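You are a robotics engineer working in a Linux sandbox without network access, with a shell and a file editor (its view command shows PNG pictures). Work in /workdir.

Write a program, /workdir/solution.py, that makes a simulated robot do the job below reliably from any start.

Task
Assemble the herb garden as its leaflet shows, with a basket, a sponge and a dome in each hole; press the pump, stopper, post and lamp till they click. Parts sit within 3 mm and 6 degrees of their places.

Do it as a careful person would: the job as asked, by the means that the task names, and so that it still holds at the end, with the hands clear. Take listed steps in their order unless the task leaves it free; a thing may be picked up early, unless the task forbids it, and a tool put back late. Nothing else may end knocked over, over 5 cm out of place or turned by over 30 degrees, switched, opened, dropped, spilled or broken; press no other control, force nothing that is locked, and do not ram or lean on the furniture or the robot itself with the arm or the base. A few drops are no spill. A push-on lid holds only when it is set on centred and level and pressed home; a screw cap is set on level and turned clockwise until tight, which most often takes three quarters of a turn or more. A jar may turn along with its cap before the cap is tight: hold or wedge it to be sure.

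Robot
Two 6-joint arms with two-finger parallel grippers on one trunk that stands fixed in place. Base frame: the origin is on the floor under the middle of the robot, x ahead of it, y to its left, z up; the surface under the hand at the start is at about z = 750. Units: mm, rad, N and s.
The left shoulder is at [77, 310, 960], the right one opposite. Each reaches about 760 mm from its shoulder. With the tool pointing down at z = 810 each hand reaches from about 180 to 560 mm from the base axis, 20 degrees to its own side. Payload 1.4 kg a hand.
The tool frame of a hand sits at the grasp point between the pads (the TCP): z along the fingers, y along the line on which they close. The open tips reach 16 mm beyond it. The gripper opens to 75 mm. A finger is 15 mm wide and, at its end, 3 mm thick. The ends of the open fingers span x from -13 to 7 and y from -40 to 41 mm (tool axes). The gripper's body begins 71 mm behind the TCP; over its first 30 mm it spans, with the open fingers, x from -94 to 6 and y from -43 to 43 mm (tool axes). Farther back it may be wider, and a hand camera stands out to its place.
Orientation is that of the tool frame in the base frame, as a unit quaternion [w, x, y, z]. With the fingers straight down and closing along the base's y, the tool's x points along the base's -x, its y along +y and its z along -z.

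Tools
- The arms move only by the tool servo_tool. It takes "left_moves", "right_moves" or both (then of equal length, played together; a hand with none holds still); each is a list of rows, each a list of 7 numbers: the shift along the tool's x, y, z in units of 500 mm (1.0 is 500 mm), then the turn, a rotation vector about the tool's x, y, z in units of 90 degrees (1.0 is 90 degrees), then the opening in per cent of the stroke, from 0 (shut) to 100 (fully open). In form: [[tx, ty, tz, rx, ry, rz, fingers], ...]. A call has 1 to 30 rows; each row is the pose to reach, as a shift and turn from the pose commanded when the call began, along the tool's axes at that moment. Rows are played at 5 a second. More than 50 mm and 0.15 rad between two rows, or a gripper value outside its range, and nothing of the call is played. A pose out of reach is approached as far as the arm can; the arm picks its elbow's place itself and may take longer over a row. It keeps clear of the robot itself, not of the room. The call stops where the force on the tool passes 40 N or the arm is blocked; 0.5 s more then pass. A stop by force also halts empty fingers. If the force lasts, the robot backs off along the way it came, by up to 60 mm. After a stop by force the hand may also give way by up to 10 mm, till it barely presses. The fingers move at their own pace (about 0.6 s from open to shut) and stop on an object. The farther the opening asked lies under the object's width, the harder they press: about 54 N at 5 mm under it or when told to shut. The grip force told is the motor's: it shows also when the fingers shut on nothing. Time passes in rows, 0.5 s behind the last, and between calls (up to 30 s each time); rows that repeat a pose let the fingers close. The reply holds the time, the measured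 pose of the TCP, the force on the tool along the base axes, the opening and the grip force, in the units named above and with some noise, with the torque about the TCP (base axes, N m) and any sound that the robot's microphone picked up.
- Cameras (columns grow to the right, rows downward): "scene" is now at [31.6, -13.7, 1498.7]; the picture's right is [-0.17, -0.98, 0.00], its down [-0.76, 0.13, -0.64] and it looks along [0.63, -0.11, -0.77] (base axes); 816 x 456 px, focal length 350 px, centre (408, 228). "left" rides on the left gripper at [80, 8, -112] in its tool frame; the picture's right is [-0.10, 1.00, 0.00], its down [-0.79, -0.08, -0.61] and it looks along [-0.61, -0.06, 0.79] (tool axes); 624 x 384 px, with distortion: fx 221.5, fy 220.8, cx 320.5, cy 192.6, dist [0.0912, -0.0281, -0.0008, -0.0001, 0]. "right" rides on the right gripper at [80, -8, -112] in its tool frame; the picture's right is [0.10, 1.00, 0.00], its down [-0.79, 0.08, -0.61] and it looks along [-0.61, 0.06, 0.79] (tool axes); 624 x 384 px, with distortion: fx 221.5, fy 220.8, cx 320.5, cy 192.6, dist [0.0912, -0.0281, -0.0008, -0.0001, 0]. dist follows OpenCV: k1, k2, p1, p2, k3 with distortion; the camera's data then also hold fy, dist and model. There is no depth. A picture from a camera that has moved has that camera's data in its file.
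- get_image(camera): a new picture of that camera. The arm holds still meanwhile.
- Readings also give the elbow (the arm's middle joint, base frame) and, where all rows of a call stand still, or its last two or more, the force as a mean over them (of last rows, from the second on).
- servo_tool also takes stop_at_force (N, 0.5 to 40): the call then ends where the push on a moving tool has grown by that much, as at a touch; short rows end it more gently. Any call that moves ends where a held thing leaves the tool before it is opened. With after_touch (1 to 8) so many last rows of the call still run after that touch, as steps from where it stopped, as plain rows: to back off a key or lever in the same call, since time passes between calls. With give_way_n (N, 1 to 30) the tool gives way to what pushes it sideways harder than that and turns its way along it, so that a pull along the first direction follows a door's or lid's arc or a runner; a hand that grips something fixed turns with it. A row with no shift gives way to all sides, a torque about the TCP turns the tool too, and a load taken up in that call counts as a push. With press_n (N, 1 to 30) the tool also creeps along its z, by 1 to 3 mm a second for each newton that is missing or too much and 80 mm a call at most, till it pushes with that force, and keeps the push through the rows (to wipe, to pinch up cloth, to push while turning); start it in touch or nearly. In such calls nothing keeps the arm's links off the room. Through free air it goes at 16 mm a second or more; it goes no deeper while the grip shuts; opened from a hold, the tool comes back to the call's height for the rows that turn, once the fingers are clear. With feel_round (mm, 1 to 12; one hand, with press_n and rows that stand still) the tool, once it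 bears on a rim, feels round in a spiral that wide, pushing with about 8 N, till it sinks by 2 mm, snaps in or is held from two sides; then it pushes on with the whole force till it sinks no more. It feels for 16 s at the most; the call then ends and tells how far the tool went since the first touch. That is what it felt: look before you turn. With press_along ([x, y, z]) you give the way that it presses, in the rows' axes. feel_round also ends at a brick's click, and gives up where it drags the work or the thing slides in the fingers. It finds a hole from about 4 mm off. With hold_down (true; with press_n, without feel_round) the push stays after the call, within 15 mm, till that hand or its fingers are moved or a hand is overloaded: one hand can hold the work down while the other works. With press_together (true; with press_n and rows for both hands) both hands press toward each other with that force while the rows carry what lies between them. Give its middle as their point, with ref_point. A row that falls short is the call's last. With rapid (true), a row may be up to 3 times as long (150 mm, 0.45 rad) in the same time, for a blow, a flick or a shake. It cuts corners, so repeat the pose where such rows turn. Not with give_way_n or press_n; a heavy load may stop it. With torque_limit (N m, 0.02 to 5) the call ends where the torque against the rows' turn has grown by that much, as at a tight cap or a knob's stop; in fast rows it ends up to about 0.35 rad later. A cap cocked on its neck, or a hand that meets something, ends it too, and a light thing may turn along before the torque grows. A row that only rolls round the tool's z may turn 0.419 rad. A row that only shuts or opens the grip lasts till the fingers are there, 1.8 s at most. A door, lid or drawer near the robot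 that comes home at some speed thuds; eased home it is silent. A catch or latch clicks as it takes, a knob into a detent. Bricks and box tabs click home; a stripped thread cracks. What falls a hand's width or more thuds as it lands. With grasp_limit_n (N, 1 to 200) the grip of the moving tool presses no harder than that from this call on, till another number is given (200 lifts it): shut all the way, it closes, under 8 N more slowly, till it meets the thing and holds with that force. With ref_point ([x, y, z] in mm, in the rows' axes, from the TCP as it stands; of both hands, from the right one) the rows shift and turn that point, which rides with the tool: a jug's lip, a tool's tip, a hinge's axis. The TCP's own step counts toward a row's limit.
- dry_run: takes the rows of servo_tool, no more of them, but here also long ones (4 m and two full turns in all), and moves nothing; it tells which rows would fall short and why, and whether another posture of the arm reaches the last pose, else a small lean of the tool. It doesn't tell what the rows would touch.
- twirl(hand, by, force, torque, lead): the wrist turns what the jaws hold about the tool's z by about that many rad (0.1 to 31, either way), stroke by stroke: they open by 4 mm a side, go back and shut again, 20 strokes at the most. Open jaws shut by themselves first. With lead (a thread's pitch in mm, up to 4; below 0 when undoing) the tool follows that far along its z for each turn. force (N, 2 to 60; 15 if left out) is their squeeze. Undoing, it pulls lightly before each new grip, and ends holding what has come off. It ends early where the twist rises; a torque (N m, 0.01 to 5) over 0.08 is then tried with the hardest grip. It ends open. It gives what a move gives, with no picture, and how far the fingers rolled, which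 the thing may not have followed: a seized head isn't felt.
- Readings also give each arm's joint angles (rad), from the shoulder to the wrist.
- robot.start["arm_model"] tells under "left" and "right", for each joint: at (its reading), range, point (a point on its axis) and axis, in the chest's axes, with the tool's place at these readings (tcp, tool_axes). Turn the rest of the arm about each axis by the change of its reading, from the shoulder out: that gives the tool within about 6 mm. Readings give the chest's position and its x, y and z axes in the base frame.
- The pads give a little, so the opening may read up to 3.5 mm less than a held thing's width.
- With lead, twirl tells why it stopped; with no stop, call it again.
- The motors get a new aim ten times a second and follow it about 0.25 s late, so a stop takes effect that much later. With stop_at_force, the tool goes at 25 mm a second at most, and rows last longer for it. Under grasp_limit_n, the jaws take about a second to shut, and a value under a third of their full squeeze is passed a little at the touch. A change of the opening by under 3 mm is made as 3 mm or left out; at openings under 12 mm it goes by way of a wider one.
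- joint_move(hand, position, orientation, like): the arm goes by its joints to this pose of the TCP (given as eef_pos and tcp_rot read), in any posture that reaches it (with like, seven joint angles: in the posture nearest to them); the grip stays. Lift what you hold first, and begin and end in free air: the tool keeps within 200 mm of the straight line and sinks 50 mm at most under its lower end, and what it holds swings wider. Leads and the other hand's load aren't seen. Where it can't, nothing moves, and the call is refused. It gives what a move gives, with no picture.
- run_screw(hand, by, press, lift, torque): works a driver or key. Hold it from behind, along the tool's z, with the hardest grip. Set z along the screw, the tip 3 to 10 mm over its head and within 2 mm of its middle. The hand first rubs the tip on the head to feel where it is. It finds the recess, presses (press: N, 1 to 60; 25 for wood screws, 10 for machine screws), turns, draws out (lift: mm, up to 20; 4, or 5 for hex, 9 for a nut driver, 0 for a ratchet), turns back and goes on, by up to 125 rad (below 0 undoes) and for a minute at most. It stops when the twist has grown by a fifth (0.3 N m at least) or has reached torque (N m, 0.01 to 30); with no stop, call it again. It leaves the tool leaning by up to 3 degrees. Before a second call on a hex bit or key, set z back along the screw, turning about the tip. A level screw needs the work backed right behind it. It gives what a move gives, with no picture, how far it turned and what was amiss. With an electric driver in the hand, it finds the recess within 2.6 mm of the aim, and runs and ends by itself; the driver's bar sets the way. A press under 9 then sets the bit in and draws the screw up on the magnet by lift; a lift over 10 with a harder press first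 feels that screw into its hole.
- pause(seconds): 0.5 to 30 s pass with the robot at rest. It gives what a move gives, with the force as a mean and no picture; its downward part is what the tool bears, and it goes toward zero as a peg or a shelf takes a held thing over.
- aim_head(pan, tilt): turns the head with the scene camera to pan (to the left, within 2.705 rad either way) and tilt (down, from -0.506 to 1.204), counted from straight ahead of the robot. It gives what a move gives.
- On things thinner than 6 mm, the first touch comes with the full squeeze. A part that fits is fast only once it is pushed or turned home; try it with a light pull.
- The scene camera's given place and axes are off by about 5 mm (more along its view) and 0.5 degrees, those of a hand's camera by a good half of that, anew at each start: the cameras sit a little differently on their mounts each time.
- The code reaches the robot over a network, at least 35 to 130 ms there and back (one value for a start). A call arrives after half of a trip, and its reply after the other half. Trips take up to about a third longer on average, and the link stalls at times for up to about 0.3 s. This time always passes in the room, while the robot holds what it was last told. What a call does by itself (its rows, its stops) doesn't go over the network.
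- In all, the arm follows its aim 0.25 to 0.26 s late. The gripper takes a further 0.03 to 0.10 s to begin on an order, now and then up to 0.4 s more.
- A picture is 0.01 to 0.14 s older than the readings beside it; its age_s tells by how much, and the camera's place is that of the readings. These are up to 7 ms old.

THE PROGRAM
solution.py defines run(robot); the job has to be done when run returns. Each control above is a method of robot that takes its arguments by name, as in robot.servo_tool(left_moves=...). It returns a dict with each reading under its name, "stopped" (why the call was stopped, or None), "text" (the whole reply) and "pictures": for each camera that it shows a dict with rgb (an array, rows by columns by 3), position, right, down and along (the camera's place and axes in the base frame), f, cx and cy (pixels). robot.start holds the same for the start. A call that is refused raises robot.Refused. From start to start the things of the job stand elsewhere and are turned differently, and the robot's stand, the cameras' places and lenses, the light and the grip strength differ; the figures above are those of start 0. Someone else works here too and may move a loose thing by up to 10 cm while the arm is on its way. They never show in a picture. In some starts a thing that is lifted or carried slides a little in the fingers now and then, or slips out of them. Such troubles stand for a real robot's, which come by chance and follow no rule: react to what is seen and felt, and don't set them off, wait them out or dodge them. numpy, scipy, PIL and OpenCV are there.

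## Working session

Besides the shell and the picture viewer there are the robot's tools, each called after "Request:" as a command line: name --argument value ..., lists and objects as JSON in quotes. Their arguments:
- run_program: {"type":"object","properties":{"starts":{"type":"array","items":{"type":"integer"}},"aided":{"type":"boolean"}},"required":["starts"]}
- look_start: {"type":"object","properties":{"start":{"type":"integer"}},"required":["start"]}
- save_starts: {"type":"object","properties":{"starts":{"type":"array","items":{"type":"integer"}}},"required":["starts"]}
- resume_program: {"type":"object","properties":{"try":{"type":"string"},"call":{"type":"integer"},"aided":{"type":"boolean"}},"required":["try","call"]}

Start 0 reads:
time_s: 0.0
left_eef_pos: [272.4, 453.5, 1002.5]
left_tcp_rot: [-0.003, -0.001, 1.0, 0.004]
left_force: [-0.2, -0.1, 0.1]
left_moment: [0.01, 0.02, 0.03]
left_opening: 75.0
left_finger_force: 0.2
left_joint angles: [-0.536, 0.105, 0.0, 1.627, 1.41, 1.581, -0.532]
left_elbow: [101.1, 323.9, 1223.0]
right_eef_pos: [297.3, -151.0, 1003.6]
right_tcp_rot: [0.001, -0.002, 1.0, 0.005]
right_force: [1.2, 0.5, 0.4]
right_moment: [0.02, -0.01, 0.01]
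right_opening: 75.0
right_finger_force: 0.1
right_joint angles: [0.483, 0.175, 0.0, 1.541, 1.419, 1.562, 0.482]
right_elbow: [117.8, -268.9, 1220.1]
chest position: [-0.2, 0.0, 959.9]
chest axes: [[1.0, -0.0004, 0.0], [0.0004, 1.0, 0.0], [0.0, 0.0, 1.0]]
head pan, tilt: [-0.175, 0.881]
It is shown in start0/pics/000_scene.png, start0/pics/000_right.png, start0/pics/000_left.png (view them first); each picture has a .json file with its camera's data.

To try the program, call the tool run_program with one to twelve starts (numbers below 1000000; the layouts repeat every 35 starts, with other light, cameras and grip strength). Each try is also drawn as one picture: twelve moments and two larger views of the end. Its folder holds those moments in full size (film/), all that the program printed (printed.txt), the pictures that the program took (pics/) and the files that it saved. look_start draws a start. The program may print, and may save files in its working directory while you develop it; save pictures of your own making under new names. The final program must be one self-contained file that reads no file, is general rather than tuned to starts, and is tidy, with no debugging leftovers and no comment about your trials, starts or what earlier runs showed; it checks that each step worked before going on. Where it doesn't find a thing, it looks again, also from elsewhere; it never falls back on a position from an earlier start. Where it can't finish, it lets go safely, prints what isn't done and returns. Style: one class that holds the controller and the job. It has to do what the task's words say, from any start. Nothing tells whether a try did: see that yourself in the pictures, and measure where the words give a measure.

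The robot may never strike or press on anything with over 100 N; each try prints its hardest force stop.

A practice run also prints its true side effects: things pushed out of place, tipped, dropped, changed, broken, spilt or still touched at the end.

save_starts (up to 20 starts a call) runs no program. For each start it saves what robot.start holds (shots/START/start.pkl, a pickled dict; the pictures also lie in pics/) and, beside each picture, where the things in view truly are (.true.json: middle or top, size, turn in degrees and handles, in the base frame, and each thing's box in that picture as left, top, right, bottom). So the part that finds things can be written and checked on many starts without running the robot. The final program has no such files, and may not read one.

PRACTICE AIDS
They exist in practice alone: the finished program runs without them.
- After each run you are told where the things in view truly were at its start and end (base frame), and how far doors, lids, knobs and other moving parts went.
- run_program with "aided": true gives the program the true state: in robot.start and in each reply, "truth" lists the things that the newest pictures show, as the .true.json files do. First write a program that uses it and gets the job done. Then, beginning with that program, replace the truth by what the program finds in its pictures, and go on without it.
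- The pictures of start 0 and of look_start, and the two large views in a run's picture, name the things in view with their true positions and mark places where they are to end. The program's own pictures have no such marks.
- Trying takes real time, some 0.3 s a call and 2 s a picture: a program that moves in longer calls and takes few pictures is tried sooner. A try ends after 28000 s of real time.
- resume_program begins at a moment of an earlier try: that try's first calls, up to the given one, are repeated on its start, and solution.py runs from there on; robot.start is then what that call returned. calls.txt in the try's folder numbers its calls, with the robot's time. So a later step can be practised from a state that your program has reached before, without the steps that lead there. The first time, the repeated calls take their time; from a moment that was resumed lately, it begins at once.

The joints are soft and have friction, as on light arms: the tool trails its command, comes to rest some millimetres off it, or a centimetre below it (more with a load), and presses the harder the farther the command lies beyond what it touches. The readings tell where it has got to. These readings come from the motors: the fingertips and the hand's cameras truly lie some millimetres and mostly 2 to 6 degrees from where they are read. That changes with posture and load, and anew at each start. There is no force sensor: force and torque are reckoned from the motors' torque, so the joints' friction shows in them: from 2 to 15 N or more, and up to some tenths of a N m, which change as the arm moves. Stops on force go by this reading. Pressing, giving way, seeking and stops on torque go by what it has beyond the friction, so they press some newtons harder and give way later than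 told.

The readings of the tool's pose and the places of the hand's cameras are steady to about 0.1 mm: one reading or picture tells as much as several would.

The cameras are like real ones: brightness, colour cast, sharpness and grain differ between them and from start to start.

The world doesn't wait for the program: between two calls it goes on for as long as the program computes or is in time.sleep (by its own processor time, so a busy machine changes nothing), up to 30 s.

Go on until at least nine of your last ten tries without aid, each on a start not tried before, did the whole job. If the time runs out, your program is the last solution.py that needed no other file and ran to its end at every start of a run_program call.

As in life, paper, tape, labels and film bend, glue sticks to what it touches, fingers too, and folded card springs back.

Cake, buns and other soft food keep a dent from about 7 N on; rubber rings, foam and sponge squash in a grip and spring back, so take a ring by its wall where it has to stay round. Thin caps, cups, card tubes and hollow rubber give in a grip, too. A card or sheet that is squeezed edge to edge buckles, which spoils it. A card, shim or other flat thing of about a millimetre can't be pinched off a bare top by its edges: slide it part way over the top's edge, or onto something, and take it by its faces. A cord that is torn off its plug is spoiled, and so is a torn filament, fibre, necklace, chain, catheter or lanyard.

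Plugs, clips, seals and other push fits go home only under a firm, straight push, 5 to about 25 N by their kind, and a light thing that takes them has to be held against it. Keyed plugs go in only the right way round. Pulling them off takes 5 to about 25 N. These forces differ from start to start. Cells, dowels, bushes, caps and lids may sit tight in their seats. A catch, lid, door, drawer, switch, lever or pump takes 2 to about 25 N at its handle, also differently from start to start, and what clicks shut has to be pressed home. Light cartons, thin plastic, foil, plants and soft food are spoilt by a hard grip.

```bash
cd /workdir; ls -laR . | head -50; cat start0/pics/*.json; nproc; free -g; python3 --version
```

```text
.:
total 16
drwxr-xr-x  4 agent agent 4096 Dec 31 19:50 .
drwxr-xr-x 22 root  root  4096 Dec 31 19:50 ..
drwxr-xr-x  2 agent agent 4096 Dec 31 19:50 pics
drwxr-xr-x  3 agent agent 4096 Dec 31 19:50 start0

./pics:
total 8
drwxr-xr-x 2 agent agent 4096 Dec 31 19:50 .
drwxr-xr-x 4 agent agent 4096 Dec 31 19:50 ..

./start0:
total 12
drwxr-xr-x 3 agent agent 4096 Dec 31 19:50 .
drwxr-xr-x 4 agent agent 4096 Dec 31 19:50 ..
drwxr-xr-x 2 agent agent 4096 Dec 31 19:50 pics

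./start0/pics:
total 1192
drwxr-xr-x 2 agent agent   4096 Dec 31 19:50 .
drwxr-xr-x 3 agent agent   4096 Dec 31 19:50 ..
-rw-r--r-- 1 agent agent    277 Jan  1  1970 000_left.json
-rw-r--r-- 1 agent agent 294694 Jan  1  1970 000_left.png
-rw-r--r-- 1 agent agent    276 Jan  1  1970 000_right.json
-rw-r--r-- 1 agent agent 356106 Jan  1  1970 000_right.png
-rw-r--r-- 1 agent agent    195 Jan  1  1970 000_scene.json
-rw-r--r-- 1 agent agent 545975 Jan  1  1970 000_scene.png
{"position": [192.9, 460.5, 1114.2], "right": [0.0955, 0.9953, 0.0089], "down": [0.7912, -0.0814, 0.6062], "along": [0.6041, -0.0509, -0.7953], "f": 221.5, "cx": 320.5, "cy": 192.6, "fy": 220.8, "dist": [0.0912, -0.0281, -0.0008, -0.0001, 0], "model": "radial", "age_s": 0.123}{"position": [217.2, -159.6, 1114.1], "right": [-0.0995, 0.995, 0.0103], "down": [0.7869, 0.0724, 0.6127], "along": [0.6089, 0.0691, -0.7902], "f": 221.5, "cx": 320.5, "cy": 192.6, "fy": 220.8, "dist": [0.0912, -0.0281, -0.0008, -0.0001, 0], "model": "radial", "age_s": 0.129}{"position": [31.6, -13.7, 1498.7], "right": [-0.1741, -0.9847, 0.0], "down": [-0.7602, 0.1344, -0.6356], "along": [0.6259, -0.1107, -0.772], "f": 350.4, "cx": 408.0, "cy": 228.0, "age_s": 0.115}2
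               total        used        free      shared  buff/cache   available
Mem:               3           0           3           0           0           3
Swap:              0           0           0
Python 3.13.15
```

View /workdir/start0/pics/000_scene.png

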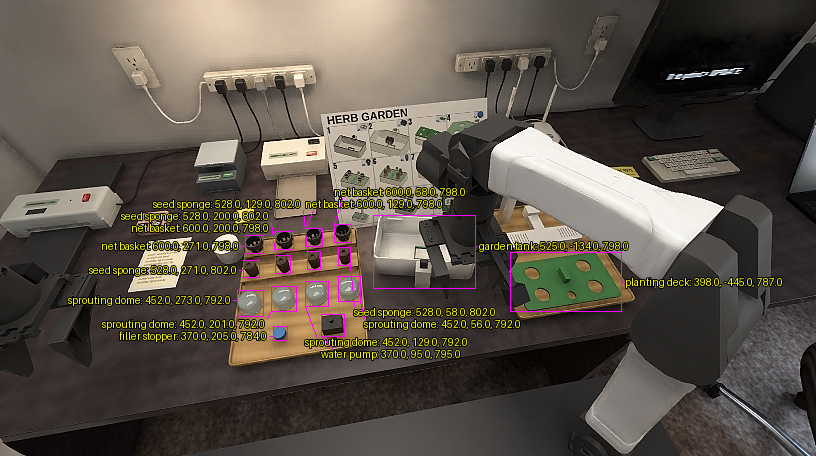

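View /workdir/start0/pics/000_right.png

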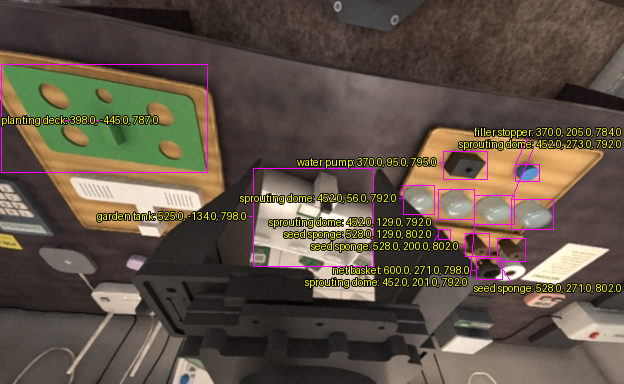

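View /workdir/start0/pics/000_left.png

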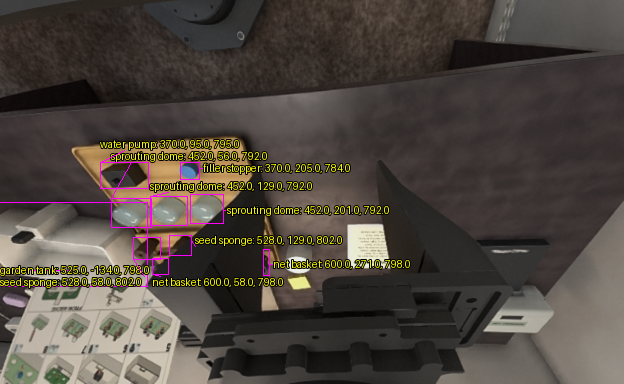

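Request:
save_starts --starts '[0,1,2,3,4,5,6,7,8,9,10,11,12,13,14,15,16,17,18,19]'

```text
shots/0: start.pkl, pics/000_scene.true.json, pics/000_right.true.json, pics/000_left.true.json
shots/1: start.pkl, pics/000_scene.true.json, pics/000_right.true.json, pics/000_left.true.json
shots/2: start.pkl, pics/000_scene.true.json, pics/000_right.true.json, pics/000_left.true.json
shots/3: start.pkl, pics/000_scene.true.json, pics/000_right.true.json, pics/000_left.true.json
shots/4: start.pkl, pics/000_scene.true.json, pics/000_right.true.json, pics/000_left.true.json
shots/5: start.pkl, pics/000_scene.true.json, pics/000_right.true.json, pics/000_left.true.json
shots/6: start.pkl, pics/000_scene.true.json, pics/000_right.true.json, pics/000_left.true.json
shots/7: start.pkl, pics/000_scene.true.json, pics/000_right.true.json, pics/000_left.true.json
shots/8: start.pkl, pics/000_scene.true.json, pics/000_right.true.json, pics/000_left.true.json
shots/9: start.pkl, pics/000_scene.true.json, pics/000_right.true.json, pics/000_left.true.json
shots/10: start.pkl, pics/000_scene.true.json, pics/000_right.true.json, pics/000_left.true.json
shots/11: start.pkl, pics/000_scene.true.json, pics/000_right.true.json, pics/000_left.true.json
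shots/12: start.pkl, pics/000_scene.true.json, pics/000_right.true.json, pics/000_left.true.json
shots/13: start.pkl, pics/000_scene.true.json, pics/000_right.true.json, pics/000_left.true.json
shots/14: start.pkl, pics/000_scene.true.json, pics/000_right.true.json, pics/000_left.true.json
shots/15: start.pkl, pics/000_scene.true.json, pics/000_right.true.json, pics/000_left.true.json
shots/16: start.pkl, pics/000_scene.true.json, pics/000_right.true.json, pics/000_left.true.json
shots/17: start.pkl, pics/000_scene.true.json, pics/000_right.true.json, pics/000_left.true.json
shots/18: start.pkl, pics/000_scene.true.json, pics/000_right.true.json, pics/000_left.true.json
shots/19: start.pkl, pics/000_scene.true.json, pics/000_right.true.json, pics/000_left.true.json
```

Request:
look_start --start 1

```text
time_s: 0.0
left_eef_pos: [286.0, 426.7, 1001.8]
left_tcp_rot: [-0.001, -0.002, 1.0, 0.004]
left_force: [0.6, -0.8, 0.9]
left_moment: [0.04, 0.0, 0.01]
left_opening: 75.1
left_finger_force: 0.1
left_joint angles: [-0.435, 0.099, 0.0, 1.634, 1.407, 1.58, -0.431]
left_elbow: [102.0, 319.2, 1223.1]
right_eef_pos: [277.8, -181.4, 1003.9]
right_tcp_rot: [-0.009, -0.001, 1.0, -0.003]
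right_force: [0.0, 0.0, -0.1]
right_moment: [0.05, 0.0, 0.02]
right_opening: 75.1
right_finger_force: 0.0
right_joint angles: [0.426, 0.077, 0.0, 1.653, 1.429, 1.569, 0.424]
right_elbow: [97.0, -283.1, 1223.0]
chest position: [0.1, 0.1, 960.0]
chest axes: [[1.0, -0.0004, 0.0], [0.0004, 1.0, 0.0], [0.0, 0.0, 1.0]]
head pan, tilt: [0.005, 0.904]
pictures: runs/002_start1/pics/000_scene.png, runs/002_start1/pics/000_right.png, runs/002_start1/pics/000_left.png
```

```bash
cd /workdir; ls -R shots/0 runs; cat shots/0/pics/000_scene.true.json; python3 -c "
import pickle
s=pickle.load(open('shots/0/start.pkl','rb'))
for k,v in s.items():
    if k=='pictures':
        for c,p in v.items(): print(c,{a:(b if a!='rgb' else b.shape) for a,b in p.items()})
    else: print(k,':',v)
"
```

```text
runs:
002_start1

runs/002_start1:
pics

runs/002_start1/pics:
000_left.json
000_left.png
000_right.json
000_right.png
000_scene.json
000_scene.png

shots/0:
pics
start.pkl

shots/0/pics:
000_left.json
000_left.png
000_left.true.json
000_right.json
000_right.png
000_right.true.json
000_scene.json
000_scene.png
000_scene.true.json
{"time_s": 0.0, "things": [{"name": "garden tank", "centre": [525.0, -134.0, 798.0], "size": [240.0, 165.0, 97.0], "yaw": 76.0, "tilt": 0, "foot_top_z": [750.0, 847.0], "box": [373, 215, 475, 288]}, {"name": "planting deck", "centre": [398.0, -445.0, 787.0], "size": [230.0, 125.0, 27.0], "yaw": -90.0, "tilt": 0, "foot_top_z": [774.0, 801.0], "box": [510, 252, 621, 311]}, {"name": "net basket", "centre": [600.0, 271.0, 798.0], "size": [40.0, 40.0, 48.0], "yaw": -90.0, "tilt": 0, "foot_top_z": [774.0, 822.0], "box": [245, 235, 263, 253]}, {"name": "seed sponge", "centre": [528.0, 271.0, 802.0], "size": [27.0, 27.0, 55.0], "yaw": -90.0, "tilt": 0, "foot_top_z": [774.0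, 829.0], "box": [243, 260, 259, 277]}, {"name": "sprouting dome", "centre": [452.0, 273.0, 792.0], "size": [48.0, 48.0, 36.0], "yaw": -90.0, "tilt": 0, "foot_top_z": [774.0, 809.0], "box": [237, 290, 263, 316]}, {"name": "net basket", "centre": [600.0, 200.0, 798.0], "size": [40.0, 40.0, 48.0], "yaw": -90.0, "tilt": 0, "foot_top_z": [774.0, 822.0], "box": [275, 231, 293, 249]}, {"name": "seed sponge", "centre": [528.0, 200.0, 802.0], "size": [27.0, 27.0, 55.0], "yaw": -90.0, "tilt": 0, "foot_top_z": [774.0, 829.0], "box": [275, 255, 290, 273]}, {"name": "sprouting dome", "centre": [452.0, 201.0, 792.0], "size": [48.0, 48.0, 36.0], "yaw": -90.0, "tilt": 0, "foot_top_z": [774.0, 809.0], "box": [271, 286, 296, 311]}, {"name": "net basket", "centre": [600.0, 129.0, 798.0], "size": [40.0, 40.0, 48.0], "yaw": -90.0, "tilt": 0, "foot_top_z": [774.0, 822.0], "box": [305, 228, 322, 246]}, {"name": "seed sponge", "centre": [528.0, 129.0, 802.0], "size": [27.0, 27.0, 55.0], "yaw": -90.0, "tilt": 0, "foot_top_z": [774.0, 829.0], "box": [307, 251, 320, 269]}, {"name": "sprouting dome", "centre": [452.0, 129.0, 792.0], "size": [48.0, 48.0, 36.0], "yaw": -90.0, "tilt": 0, "foot_top_z": [774.0, 809.0], "box": [305, 281, 328, 306]}, {"name": "net basket", "centre": [600.0, 58.0, 798.0], "size": [40.0, 40.0, 48.0], "yaw": -90.0, "tilt": 0, "foot_top_z": [774.0, 822.0], "box": [334, 224, 351, 242]}, {"name": "seed sponge", "centre": [528.0, 58.0, 802.0], "size": [27.0, 27.0, 55.0], "yaw": -90.0, "tilt": 0, "foot_top_z": [774.0, 829.0], "box": [338, 247, 350, 265]}, {"name": "sprouting dome", "centre": [452.0, 56.0, 792.0], "size": [48.0, 48.0, 36.0], "yaw": -90.0, "tilt": 0, "foot_top_z": [774.0, 809.0], "box": [338, 276, 360, 301]}, {"name": "water pump", "centre": [370.0, 95.0, 795.0],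 "size": [42.0, 32.0, 42.0], "yaw": -90.0, "tilt": 0, "foot_top_z": [774.0, 816.0], "box": [321, 314, 344, 336]}, {"name": "filler stopper", "centre": [370.0, 205.0, 784.0], "size": [26.0, 26.0, 20.0], "yaw": -90.0, "tilt": 0, "foot_top_z": [774.0, 794.0], "box": [273, 326, 287, 340]}]}stopped : None
text : time_s: 0.0
left_eef_pos: [272.4, 453.5, 1002.5]
left_tcp_rot: [-0.003, -0.001, 1.0, 0.004]
left_force: [-0.2, -0.1, 0.1]
left_moment: [0.01, 0.02, 0.03]
left_opening: 75.0
left_finger_force: 0.2
left_joint angles: [-0.536, 0.105, 0.0, 1.627, 1.41, 1.581, -0.532]
left_elbow: [101.1, 323.9, 1223.0]
right_eef_pos: [297.3, -151.0, 1003.6]
right_tcp_rot: [0.001, -0.002, 1.0, 0.005]
right_force: [1.2, 0.5, 0.4]
right_moment: [0.02, -0.01, 0.01]
right_opening: 75.0
right_finger_force: 0.1
right_joint angles: [0.483, 0.175, 0.0, 1.541, 1.419, 1.562, 0.482]
right_elbow: [117.8, -268.9, 1220.1]
chest position: [-0.2, 0.0, 959.9]
chest axes: [[1.0, -0.0004, 0.0], [0.0004, 1.0, 0.0], [0.0, 0.0, 1.0]]
head pan, tilt: [-0.175, 0.881]
time_s : 0.0
left_eef_pos : [272.4, 453.5, 1002.5]
left_tcp_rot : [-0.003, -0.001, 1.0, 0.004]
left_force : [-0.2, -0.1, 0.1]
left_moment : [0.01, 0.02, 0.03]
left_opening : 75.0
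left_finger_force : 0.2
left_joint angles : [-0.536, 0.105, 0.0, 1.627, 1.41, 1.581, -0.532]
left_elbow : [101.1, 323.9, 1223.0]
right_eef_pos : [297.3, -151.0, 1003.6]
right_tcp_rot : [0.001, -0.002, 1.0, 0.005]
right_force : [1.2, 0.5, 0.4]
right_moment : [0.02, -0.01, 0.01]
right_opening : 75.0
right_finger_force : 0.1
right_joint angles : [0.483, 0.175, 0.0, 1.541, 1.419, 1.562, 0.482]
right_elbow : [117.8, -268.9, 1220.1]
chest position : [-0.2, 0.0, 959.9]
chest axes : [[1.0, -0.0004, 0.0], [0.0004, 1.0, 0.0], [0.0, 0.0, 1.0]]
head pan, tilt : [-0.175, 0.881]
scene {'position': array([  31.6,  -13.7, 1498.7]), 'right': array([-0.1741, -0.9847,  0.    ]), 'down': array([-0.7602,  0.1344, -0.6356]), 'along': array([ 0.6259, -0.1107, -0.772 ]), 'f': 350.4, 'cx': 408.0, 'cy': 228.0, 'age_s': 0.115, 'rgb': (456, 816, 3)}
right {'position': array([ 217.2, -159.6, 1114.1]), 'right': array([-0.0995,  0.995 ,  0.0103]), 'down': array([0.7869, 0.0724, 0.6127]), 'along': array([ 0.6089,  0.0691, -0.7902]), 'f': 221.5, 'cx': 320.5, 'cy': 192.6, 'fy': 220.8, 'dist': array([ 0.0912, -0.0281, -0.0008, -0.0001,  0.    ]), 'model': 'radial', 'age_s': 0.129, 'rgb': (384, 624, 3)}
left {'position': array([ 192.9,  460.5, 1114.2]), 'right': array([0.0955, 0.9953, 0.0089]), 'down': array([ 0.7912, -0.0814,  0.6062]), 'along': array([ 0.6041, -0.0509, -0.7953]), 'f': 221.5, 'cx': 320.5, 'cy': 192.6, 'fy': 220.8, 'dist': array([ 0.0912, -0.0281, -0.0008, -0.0001,  0.    ]), 'model': 'radial', 'age_s': 0.123, 'rgb': (384, 624, 3)}
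arm_model : {'left': {'at': [-0.53529, 0.10385, 0.0, 1.62734, 1.41005, 1.58092, -0.53233], 'range': [[-2.58309, 3.01942], [-1.53589, 2.05949], [0.0, 0.0], [0.03491, 3.05433], [-1.53589, 1.53589], [0.03491, 3.10669], [-2.05949, 2.05949]], 'point': [[60.0, 300.0, -40.9], [77.2, 310.2, 0.0], [77.2, 310.2, 0.0], [100.8, 324.1, 262.6], [317.1, 452.4, 282.6], [351.0, 472.6, 208.7], [316.9, 452.7, 173.3]], 'axis': [[0.0, 0.0, -1.0], [-0.51, 0.8602, 0.0], [0.0, 0.0, 0.0], [-0.51, 0.8602, 0.0], [-0.51, 0.8602, 0.0], [0.8602, 0.51, 0.0003], [0.0049, -0.0088, 1.0]], 'slides': [False, False, False, False, False, False, False], 'tcp': [272.2, 453.8, 42.6], 'tool_axes': [[-1.0, -0.0029, 0.0049], [-0.0029, 1.0, 0.0088], [-0.0049, 0.0088, -1.0]]}, 'right': {'at': [0.48415, 0.17453, 0.0, 1.54113, 1.41965, 1.56277, 0.48084], 'range': [[-2.58309, 3.01942], [-1.53589, 2.05949], [0.0, 0.0], [0.03491, 3.05433], [-1.53589, 1.53589], [0.03491, 3.10669], [-2.05949, 2.05949]], 'point': [[60.0, -300.0, -40.9], [77.7, -290.7, 0.0], [77.7, -290.7, 0.0], [118.3, -269.3, 260.0], [340.5, -152.4, 284.0], [375.9, -133.8, 210.2], [341.0, -151.9, 174.7]], 'axis': [[0.0, 0.0, 1.0], [-0.4655, 0.885, 0.0], [0.0, 0.0, 0.0], [-0.4655, 0.885, 0.0], [-0.4655, 0.885, 0.0], [-0.885, -0.4655, -0.0061], [0.0017, 0.0099, -1.0]], 'slides': [False, False, False, False, False, False, False], 'tcp': [297.2, -150.7, 43.6], 'tool_axes': [[-1.0, -0.0033, -0.0018], [-0.0033, 0.9999, 0.0099], [0.0017, 0.0099, -1.0]]}}
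```

View /workdir/runs/002_start1/pics/000_scene.png

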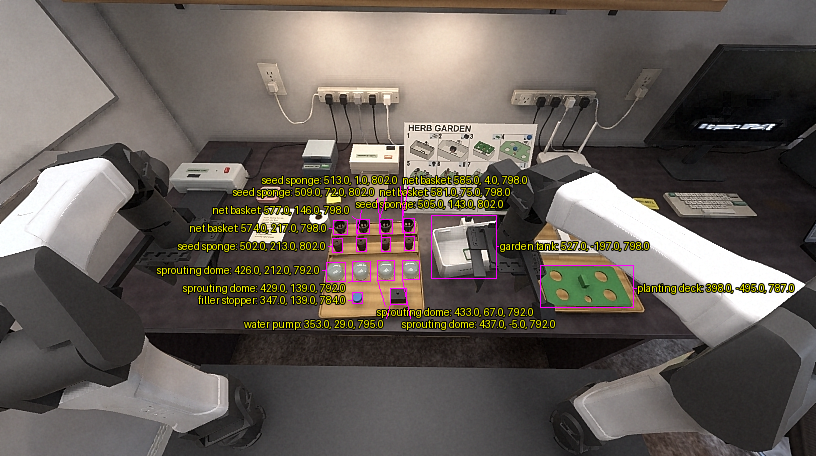

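Request:
save_starts --starts '[20,21,22,23,24,25,26,27,28,29,30,31,32,33,34]'

```text
shots/20: start.pkl, pics/000_scene.true.json, pics/000_right.true.json, pics/000_left.true.json
shots/21: start.pkl, pics/000_scene.true.json, pics/000_right.true.json, pics/000_left.true.json
shots/22: start.pkl, pics/000_scene.true.json, pics/000_right.true.json, pics/000_left.true.json
shots/23: start.pkl, pics/000_scene.true.json, pics/000_right.true.json, pics/000_left.true.json
shots/24: start.pkl, pics/000_scene.true.json, pics/000_right.true.json, pics/000_left.true.json
shots/25: start.pkl, pics/000_scene.true.json, pics/000_right.true.json, pics/000_left.true.json
shots/26: start.pkl, pics/000_scene.true.json, pics/000_right.true.json, pics/000_left.true.json
shots/27: start.pkl, pics/000_scene.true.json, pics/000_right.true.json, pics/000_left.true.json
shots/28: start.pkl, pics/000_scene.true.json, pics/000_right.true.json, pics/000_left.true.json
shots/29: start.pkl, pics/000_scene.true.json, pics/000_right.true.json, pics/000_left.true.json
shots/30: start.pkl, pics/000_scene.true.json, pics/000_right.true.json, pics/000_left.true.json
shots/31: start.pkl, pics/000_scene.true.json, pics/000_right.true.json, pics/000_left.true.json
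shots/32: start.pkl, pics/000_scene.true.json, pics/000_right.true.json, pics/000_left.true.json
shots/33: start.pkl, pics/000_scene.true.json, pics/000_right.true.json, pics/000_left.true.json
shots/34: start.pkl, pics/000_scene.true.json, pics/000_right.true.json, pics/000_left.true.json
```

```bash
cd /workdir; mkdir -p dev; cat > dev/tab.py <<'E'
import json,pickle,numpy as np,cv2
for s in range(35):
    th={}
    for c in ['scene','left','right']:
        for t in json.load(open(f'shots/{s}/pics/000_{c}.true.json'))['things']:
            th[(t['name'],tuple(t['centre']))]=t
    st=pickle.load(open(f'shots/{s}/start.pkl','rb'))
    print('--',s,st['left_eef_pos'],st['right_eef_pos'],st['chest position'], st['head pan, tilt'])
    names={}
    for (n,c),t in th.items(): names.setdefault(n,[]).append(t)
    for n,l in names.items():
        if n in('seed sponge','sprouting dome'): print('  ',n,len(l),l[0]['size']); continue
        print('  ',n,len(l),[tuple(int(v) for v in t['centre']) for t in l][:4:3],l[0]['size'],l[0]['yaw'],l[0]['foot_top_z'])
E
python3 dev/tab.py | head -130
python3 - <<'E'
import cv2,numpy as np
for k in range(3):
    ims=[cv2.imread(f'/workdir/shots/{s}/pics/000_scene.png')[60:380,120:720] for s in range(12*k,min(35,12*k+12))]
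    while len(ims)<12: ims.append(ims[0]*0)
    cv2.imwrite(f'/workdir/dev/sheet{k}.png',np.vstack([np.hstack(ims[i*3:i*3+3]) for i in range(4)]))
E
```

```text
-- 0 [272.4, 453.5, 1002.5] [297.3, -151.0, 1003.6] [-0.2, 0.0, 959.9] [-0.175, 0.881]
   garden tank 1 [(525, -134, 798)] [240.0, 165.0, 97.0] 76.0 [750.0, 847.0]
   planting deck 1 [(398, -445, 787)] [230.0, 125.0, 27.0] -90.0 [774.0, 801.0]
   net basket 4 [(600, 271, 798), (600, 58, 798)] [40.0, 40.0, 48.0] -90.0 [774.0, 822.0]
   seed sponge 4 [27.0, 27.0, 55.0]
   sprouting dome 4 [48.0, 48.0, 36.0]
   water pump 1 [(370, 95, 795)] [42.0, 32.0, 42.0] -90.0 [774.0, 816.0]
   filler stopper 1 [(370, 205, 784)] [26.0, 26.0, 20.0] -90.0 [774.0, 794.0]
-- 1 [286.0, 426.7, 1001.8] [277.8, -181.4, 1003.9] [0.1, 0.1, 960.0] [0.005, 0.904]
   garden tank 1 [(527, -197, 798)] [240.0, 165.0, 97.0] -79.0 [750.0, 847.0]
   planting deck 1 [(398, -495, 787)] [230.0, 125.0, 27.0] -90.0 [774.0, 801.0]
   net basket 4 [(574, 217, 798), (585, 4, 798)] [40.0, 40.0, 48.0] -87.0 [774.0, 822.0]
   seed sponge 4 [27.0, 27.0, 55.0]
   sprouting dome 4 [48.0, 48.0, 36.0]
   water pump 1 [(353, 29, 795)] [42.0, 32.0, 42.0] -87.0 [774.0, 816.0]
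   filler stopper 1 [(347, 139, 784)] [26.0, 26.0, 20.0] -87.0 [774.0, 794.0]
-- 2 [299.7, 401.5, 1004.7] [315.6, -236.9, 1003.5] [-0.2, -0.0, 960.0] [-0.59, 0.941]
   garden tank 1 [(497, -263, 798)] [240.0, 165.0, 97.0] -95.0 [750.0, 847.0]
   planting deck 1 [(348, -545, 787)] [230.0, 125.0, 27.0] -90.0 [774.0, 801.0]
   net basket 4 [(534, 170, 798), (540, -43, 798)] [40.0, 40.0, 48.0] -89.0 [774.0, 822.0]
   seed sponge 4 [27.0, 27.0, 55.0]
   sprouting dome 4 [48.0, 48.0, 36.0]
   water pump 1 [(309, -12, 795)] [42.0, 32.0, 42.0] -89.0 [774.0, 816.0]
   filler stopper 1 [(306, 98, 784)] [26.0, 26.0, 20.0] -89.0 [774.0, 794.0]
-- 3 [243.0, 488.2, 1001.9] [263.8, -72.6, 1003.6] [-0.2, -0.0, 960.1] [-0.215, 0.843]
   garden tank 1 [(509, -51, 798)] [240.0, 165.0, 97.0] -90.0 [750.0, 847.0]
   planting deck 1 [(398, -345, 787)] [230.0, 125.0, 27.0] -90.0 [774.0, 801.0]
   net basket 4 [(600, 371, 798), (600, 158, 798)] [40.0, 40.0, 48.0] -90.0 [774.0, 822.0]
   seed sponge 4 [27.0, 27.0, 55.0]
   sprouting dome 4 [48.0, 48.0, 36.0]
   water pump 1 [(370, 195, 795)] [42.0, 32.0, 42.0] -90.0 [774.0, 816.0]
   filler stopper 1 [(370, 305, 784)] [26.0, 26.0, 20.0] -90.0 [774.0, 794.0]
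-- 4 [296.9, 402.0, 1002.4] [296.1, -260.4, 1003.7] [0.1, 0.0, 960.0] [-0.23, 1.005]
   garden tank 1 [(468, -254, 798)] [240.0, 165.0, 97.0] -90.0 [750.0, 847.0]
   planting deck 1 [(348, -545, 787)] [230.0, 125.0, 27.0] -90.0 [774.0, 801.0]
   net basket 4 [(550, 171, 798), (550, -42, 798)] [40.0, 40.0, 48.0] -90.0 [774.0, 822.0]
   seed sponge 4 [27.0, 27.0, 55.0]
   sprouting dome 4 [48.0, 48.0, 36.0]
   water pump 1 [(320, -5, 795)] [42.0, 32.0, 42.0] -90.0 [774.0, 816.0]
   filler stopper 1 [(320, 105, 784)] [26.0, 26.0, 20.0] -90.0 [774.0, 794.0]
-- 5 [258.3, 473.3, 1003.8] [257.5, -94.4, 1003.7] [-0.2, 0.1, 959.9] [-0.002, 0.991]
   garden tank 1 [(479, -85, 798)] [240.0, 165.0, 97.0] -111.0 [750.0, 847.0]
   planting deck 1 [(348, -395, 787)] [230.0, 125.0, 27.0] -90.0 [774.0, 801.0]
   net basket 4 [(550, 321, 798), (550, 108, 798)] [40.0, 40.0, 48.0] -90.0 [774.0, 822.0]
   seed sponge 4 [27.0, 27.0, 55.0]
   sprouting dome 4 [48.0, 48.0, 36.0]
   water pump 1 [(320, 145, 795)] [42.0, 32.0, 42.0] -90.0 [774.0, 816.0]
   filler stopper 1 [(320, 255, 784)] [26.0, 26.0, 20.0] -90.0 [774.0, 794.0]
-- 6 [283.5, 428.3, 1001.3] [328.5, -218.1, 1004.0] [-0.1, -0.1, 959.9] [-0.316, 1.063]
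   garden tank 1 [(519, -204, 798)] [240.0, 165.0, 97.0] -79.0 [750.0, 847.0]
   planting deck 1 [(398, -495, 787)] [230.0, 125.0, 27.0] -90.0 [774.0, 801.0]
   net basket 4 [(600, 221, 798), (600, 8, 798)] [40.0, 40.0, 48.0] -90.0 [774.0, 822.0]
   seed sponge 4 [27.0, 27.0, 55.0]
   sprouting dome 4 [48.0, 48.0, 36.0]
   water pump 1 [(370, 45, 795)] [42.0, 32.0, 42.0] -90.0 [774.0, 816.0]
   filler stopper 1 [(370, 155, 784)] [26.0, 26.0, 20.0] -90.0 [774.0, 794.0]
-- 7 [325.8, 226.0, 1003.1] [261.5, -83.5, 1003.6] [0.0, 0.0, 960.0] [-0.182, 1.012]
   garden tank 1 [(467, -43, 798)] [240.0, 165.0, 97.0] -56.0 [750.0, 847.0]
   planting deck 1 [(348, -345, 787)] [230.0, 125.0, 27.0] -90.0 [774.0, 801.0]
   net basket 4 [(550, 371, 798), (550, 158, 798)] [40.0, 40.0, 48.0] -90.0 [774.0, 822.0]
   seed sponge 4 [27.0, 27.0, 55.0]
   sprouting dome 4 [48.0, 48.0, 36.0]
   water pump 1 [(320, 195, 795)] [42.0, 32.0, 42.0] -90.0 [774.0, 816.0]
   filler stopper 1 [(320, 305, 784)] [26.0, 26.0, 20.0] -90.0 [774.0, 794.0]
-- 8 [273.0, 448.4, 1001.3] [302.7, -138.8, 1003.6] [0.1, -0.0, 960.0] [-0.314, 0.958]
   garden tank 1 [(420, -132, 798)] [240.0, 165.0, 97.0] -100.0 [750.0, 847.0]
   planting deck 1 [(295, -453, 787)] [230.0, 125.0, 27.0] -89.0 [774.0, 801.0]
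   net basket 4 [(500, 271, 798), (500, 58, 798)] [40.0, 40.0, 48.0] -90.0 [774.0, 822.0]
   seed sponge 4 [27.0, 27.0, 55.0]
   sprouting dome 4 [48.0, 48.0, 36.0]
   water pump 1 [(270, 95, 795)] [42.0, 32.0, 42.0] -90.0 [774.0, 816.0]
   filler stopper 1 [(270, 205, 784)] [26.0, 26.0, 20.0] -90.0 [774.0, 794.0]
-- 9 [288.8, 420.1, 1002.7] [327.1, -218.3, 1003.6] [-0.1, 0.1, 960.1] [-0.124, 0.941]
   garden tank 1 [(427, -207, 798)] [240.0, 165.0, 97.0] -89.0 [750.0, 847.0]
   planting deck 1 [(292, -500, 787)] [230.0, 125.0, 27.0] -90.0 [774.0, 801.0]
   net basket 4 [(500, 221, 798), (500, 8, 798)] [40.0, 40.0, 48.0] -90.0 [774.0, 822.0]
   seed sponge 4 [27.0, 27.0, 55.0]
   sprouting dome 4 [48.0, 48.0, 36.0]
   water pump 1 [(270, 45, 795)] [42.0, 32.0, 42.0] -90.0 [774.0, 816.0]
   filler stopper 1 [(270, 155, 784)] [26.0, 26.0, 20.0] -90.0 [774.0, 794.0]
-- 10 [258.0, 470.6, 1005.5] [262.8, -78.4, 1003.2] [-0.1, -0.1, 959.9] [-0.253, 0.946]
   garden tank 1 [(482, -94, 798)] [240.0, 165.0, 97.0] 90.0 [750.0, 847.0]
   planting deck 1 [(348, -395, 787)] [230.0, 125.0, 27.0] -90.0 [774.0, 801.0]
   net basket 4 [(550, 321, 798), (550, 108, 798)] [40.0, 40.0, 48.0] -90.0 [774.0, 822.0]
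   seed sponge 4 [27.0, 27.0, 55.0]
   sprouting dome 4 [48.0, 48.0, 36.0]
   water pump 1 [(320, 145, 795)] [42.0, 32.0, 42.0] -90.0 [774.0, 816.0]
   filler stopper 1 [(320, 255, 784)] [26.0, 26.0, 20.0] -90.0 [774.0, 794.0]
-- 11 [285.2, 432.6, 1000.8] [286.6, -172.5, 1004.2] [-0.1, -0.1, 960.0] [-0.051, 1.018]
   garden tank 1 [(516, -179, 798)] [240.0, 165.0, 97.0] -90.0 [750.0, 847.0]
   planting deck 1 [(398, -495, 787)] [230.0, 125.0, 27.0] -90.0 [774.0, 801.0]
   net basket 4 [(600, 221, 798), (600, 8, 798)] [40.0, 40.0, 48.0] -90.0 [774.0, 822.0]
   seed sponge 4 [27.0, 27.0, 55.0]
   sprouting dome 4 [48.0, 48.0, 36.0]
   water pump 1 [(370, 45, 795)] [42.0, 32.0, 42.0] -90.0 [774.0, 816.0]
   filler stopper 1 [(370, 155, 784)] [26.0, 26.0, 20.0] -90.0 [774.0, 794.0]
-- 12 [294.9, 409.5, 1000.8] [342.7, -263.8, 1003.7] [-0.1, -0.2, 960.2] [-0.159, 1.016]
   garden tank 1 [(505, -220, 798)] [240.0, 165.0, 97.0] 86.0 [750.0, 847.0]
   planting deck 1 [(348, -545, 787)] [230.0, 125.0, 27.0] -90.0 [774.0, 801.0]
   net basket 4 [(550, 171, 798), (550, -42, 798)] [40.0, 40.0, 48.0] -90.0 [774.0, 822.0]
   seed sponge 4 [27.0, 27.0, 55.0]
   sprouting dome 4 [48.0, 48.0, 36.0]
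   water pump 1 [(320, -5, 795)] [42.0, 32.0, 42.0] -90.0 [774.0, 816.0]
   filler stopper 1 [(320, 105, 784)] [26.0, 26.0, 20.0] -90.0 [774.0, 794.0]
-- 13 [276.0, 451.5, 1003.4] [308.5, -133.3, 1003.9] [-0.1, 0.0, 960.0] [-0.126, 1.054]
   garden tank 1 [(441, -133, 798)] [240.0, 165.0, 97.0] -180.0 [750.0, 847.0]
   planting deck 1 [(298, -445, 787)] [230.0, 125.0, 27.0] -90.0 [774.0, 801.0]
   net basket 4 [(500, 271, 798), (500, 58, 798)] [40.0, 40.0, 48.0] -90.0 [774.0, 822.0]
   seed sponge 4 [27.0, 27.0, 55.0]
   sprouting dome 4 [48.0, 48.0, 36.0]
   water pump 1 [(270, 95, 795)] [42.0, 32.0, 42.0] -90.0 [774.0, 816.0]
   filler stopper 1 [(270, 205, 784)] [26.0, 26.0, 20.0] -90.0 [774.0, 794.0]
-- 14 [257.5, 473.6, 1003.0] [255.0, -95.2, 1004.1] [-0.0, 0.1, 959.9] [0.003, 0.99]
   garden tank 1 [(459, -81, 798)] [240.0, 165.0, 97.0] -93.0 [750.0, 847.0]
   planting deck 1 [(348, -395, 787)] [230.0, 125.0, 27.0] -90.0 [774.0, 801.0]
   net basket 4 [(550, 321, 798), (550, 108, 798)] [40.0, 40.0, 48.0] -90.0 [774.0, 822.0]
   seed sponge 4 [27.0, 27.0, 55.0]
   sprouting dome 4 [48.0, 48.0, 36.0]
   water pump 1 [(320, 145, 795)] [42.0, 32.0, 42.0] -90.0 [774.0, 816.0]
   filler stopper 1 [(320, 255, 784)] [26.0, 26.0, 20.0] -90.0 [774.0, 794.0]
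-- 15 [286.3, 425.8, 1000.2] [293.4, -157.2, 1003.1] [0.0, 0.1, 960.0] [-0.34, 1.056]
   garden tank 1 [(473, -196, 798)] [240.0, 165.0, 97.0] -92.0 [750.0, 847.0]
   planting deck 1 [(348, -495, 787)] [230.0, 125.0, 27.0] -90.0 [774.0, 801.0]
   net basket 4 [(550, 221, 798), (550, 8, 798)] [40.0, 40.0, 48.0] -90.0 [774.0, 822.0]
   seed sponge 4 [27.0, 27.0, 55.0]
   sprouting dome 4 [48.0, 48.0, 36.0]
   water pump 1 [(320, 45, 795)] [42.0, 32.0, 42.0] -90.0 [774.0, 816.0]
   filler stopper 1 [(320, 155, 784)] [26.0, 26.0, 20.0] -90.0 [774.0, 794.0]
-- 16 [275.0, 443.0, 1002.3] [296.6, -146.5, 1003.2] [0.1, -0.0, 959.9] [-0.464, 0.993]
   garden tank 1 [(417, -159, 798)] [240.0, 165.0, 97.0] -170.0 [750.0, 847.0]Exception ignored on flushing sys.stdout:
BrokenPipeError: [Errno 32] Broken pipe
```

View /workdir/dev/sheet0.png

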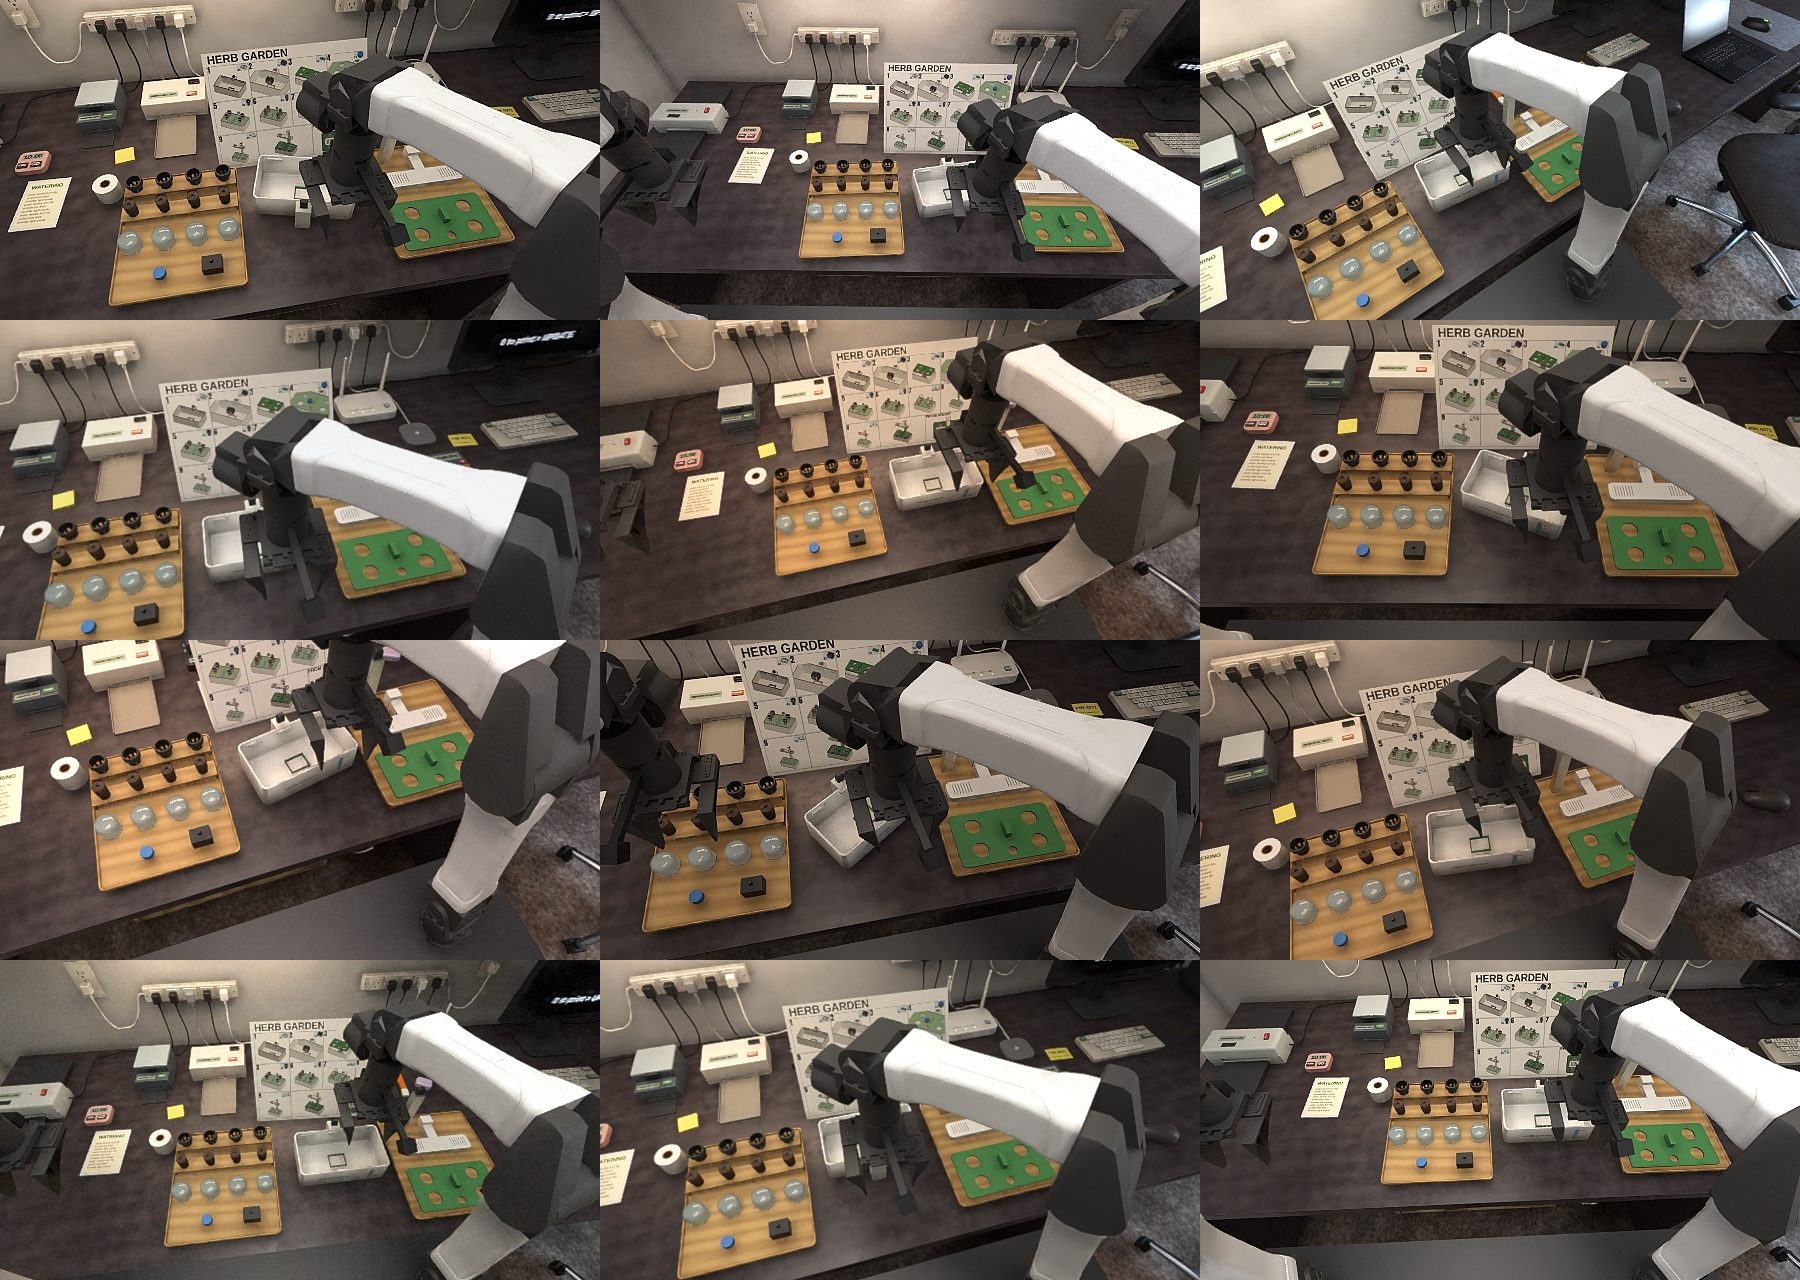

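```bash
cd /workdir; cat > dev/tab.py <<'E'
import json,pickle,numpy as np,cv2
for s in range(35):
    th={}
    for c in ['scene','left','right']:
        for t in json.load(open(f'shots/{s}/pics/000_{c}.true.json'))['things']:
            th[(t['name'],tuple(t['centre']))]=t
    names={}
    for (n,c),t in th.items(): names.setdefault(n,[]).append(t)
    o=f'{s:2d} '
    for n,l in names.items():
        if n in('seed sponge','sprouting dome','filler stopper'): continue
        t=l[0]
        o+=f"{n.split()[1]}{len(l) if len(l)>1 else ''} {int(t['centre'][0])},{int(t['centre'][1])},{int(t['yaw'])} | "
        if s<40 and n not in('garden tank','planting deck','net basket','water pump'): o+=str((t['size'],t['foot_top_z'],t['tilt']))
    print(o)
E
python3 dev/tab.py; python3 -c "import scipy,cv2,numpy,PIL;print(scipy.__version__,cv2.__version__,numpy.__version__)"; pip list 2>/dev/null
```

```text
 0 tank 525,-134,76 | deck 398,-445,-90 | basket4 600,271,-90 | pump 370,95,-90 | 
 1 tank 527,-197,-79 | deck 398,-495,-90 | basket4 574,217,-87 | pump 353,29,-87 | 
 2 tank 497,-263,-95 | deck 348,-545,-90 | basket4 534,170,-89 | pump 309,-12,-89 | 
 3 tank 509,-51,-90 | deck 398,-345,-90 | basket4 600,371,-90 | pump 370,195,-90 | 
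 4 tank 468,-254,-90 | deck 348,-545,-90 | basket4 550,171,-90 | pump 320,-5,-90 | 
 5 tank 479,-85,-111 | deck 348,-395,-90 | basket4 550,321,-90 | pump 320,145,-90 | 
 6 tank 519,-204,-79 | deck 398,-495,-90 | basket4 600,221,-90 | pump 370,45,-90 | 
 7 tank 467,-43,-56 | deck 348,-345,-90 | basket4 550,371,-90 | pump 320,195,-90 | 
 8 tank 420,-132,-100 | deck 295,-453,-89 | basket4 500,271,-90 | pump 270,95,-90 | 
 9 tank 427,-207,-89 | deck 292,-500,-90 | basket4 500,221,-90 | pump 270,45,-90 | 
10 tank 482,-94,90 | deck 348,-395,-90 | basket4 550,321,-90 | pump 320,145,-90 | 
11 tank 516,-179,-90 | deck 398,-495,-90 | basket4 600,221,-90 | pump 370,45,-90 | 
12 tank 505,-220,86 | deck 348,-545,-90 | basket4 550,171,-90 | pump 320,-5,-90 | 
13 tank 441,-133,-180 | deck 298,-445,-90 | basket4 500,271,-90 | pump 270,95,-90 | 
14 tank 459,-81,-93 | deck 348,-395,-90 | basket4 550,321,-90 | pump 320,145,-90 | 
15 tank 473,-196,-92 | deck 348,-495,-90 | basket4 550,221,-90 | pump 320,45,-90 | 
16 tank 417,-159,-170 | deck 290,-446,-91 | basket4 500,271,-90 | pump 270,95,-90 | 
17 tank 396,-92,-97 | deck 248,-395,-90 | basket4 450,321,-90 | pump 220,145,-90 | 
18 tank 461,-117,-170 | deck 348,-445,-90 | basket4 550,271,-90 | pump 320,95,-90 | 
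19 tank 430,-166,-175 | deck 298,-445,-90 | basket4 500,271,-90 | pump 270,95,-90 | 
20 tank 446,-103,-93 | deck 298,-395,-90 | basket4 500,321,-90 | pump 270,145,-90 | 
21 tank 507,-191,103 | deck 348,-495,-90 | basket4 550,221,-90 | pump 320,45,-90 | 
22 tank 422,-87,-84 | deck 298,-395,-90 | basket4 500,321,-90 | pump 270,145,-90 | 
23 tank 410,-127,-12 | deck 284,-398,-90 | basket4 500,321,-90 | pump 270,145,-90 | 
24 tank 423,-153,-91 | deck 298,-445,-90 | basket4 500,271,-90 | pump 270,95,-90 | 
25 tank 492,-196,-74 | deck 348,-495,-90 | basket4 550,221,-90 | pump 320,45,-90 | 
26 tank 424,-125,-102 | deck 298,-445,-90 | basket4 500,271,-90 | pump 270,95,-90 | 
27 tank 370,-188,32 | deck 248,-495,-90 | basket4 450,221,-90 | pump 220,45,-90 | 
28 tank 411,-238,48 | deck 298,-545,-90 | basket4 500,171,-90 | pump 270,-5,-90 | 
29 tank 390,-78,-104 | deck 248,-395,-90 | basket4 450,321,-90 | pump 220,145,-90 | 
30 tank 464,-180,-82 | deck 348,-495,-90 | basket4 550,221,-90 | pump 320,45,-90 | 
31 tank 480,-80,90 | deck 348,-395,-90 | basket4 550,321,-90 | pump 320,145,-90 | 
32 tank 424,-185,-71 | deck 298,-495,-90 | basket4 500,221,-90 | pump 270,45,-90 | 
33 tank 489,-246,-95 | deck 348,-545,-90 | basket4 550,171,-90 | pump 320,-5,-90 | 
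34 tank 424,-90,-91 | deck 298,-395,-90 | basket4 500,321,-90 | pump 270,145,-90 | 
1.16.1 4.12.0 2.3.5
```

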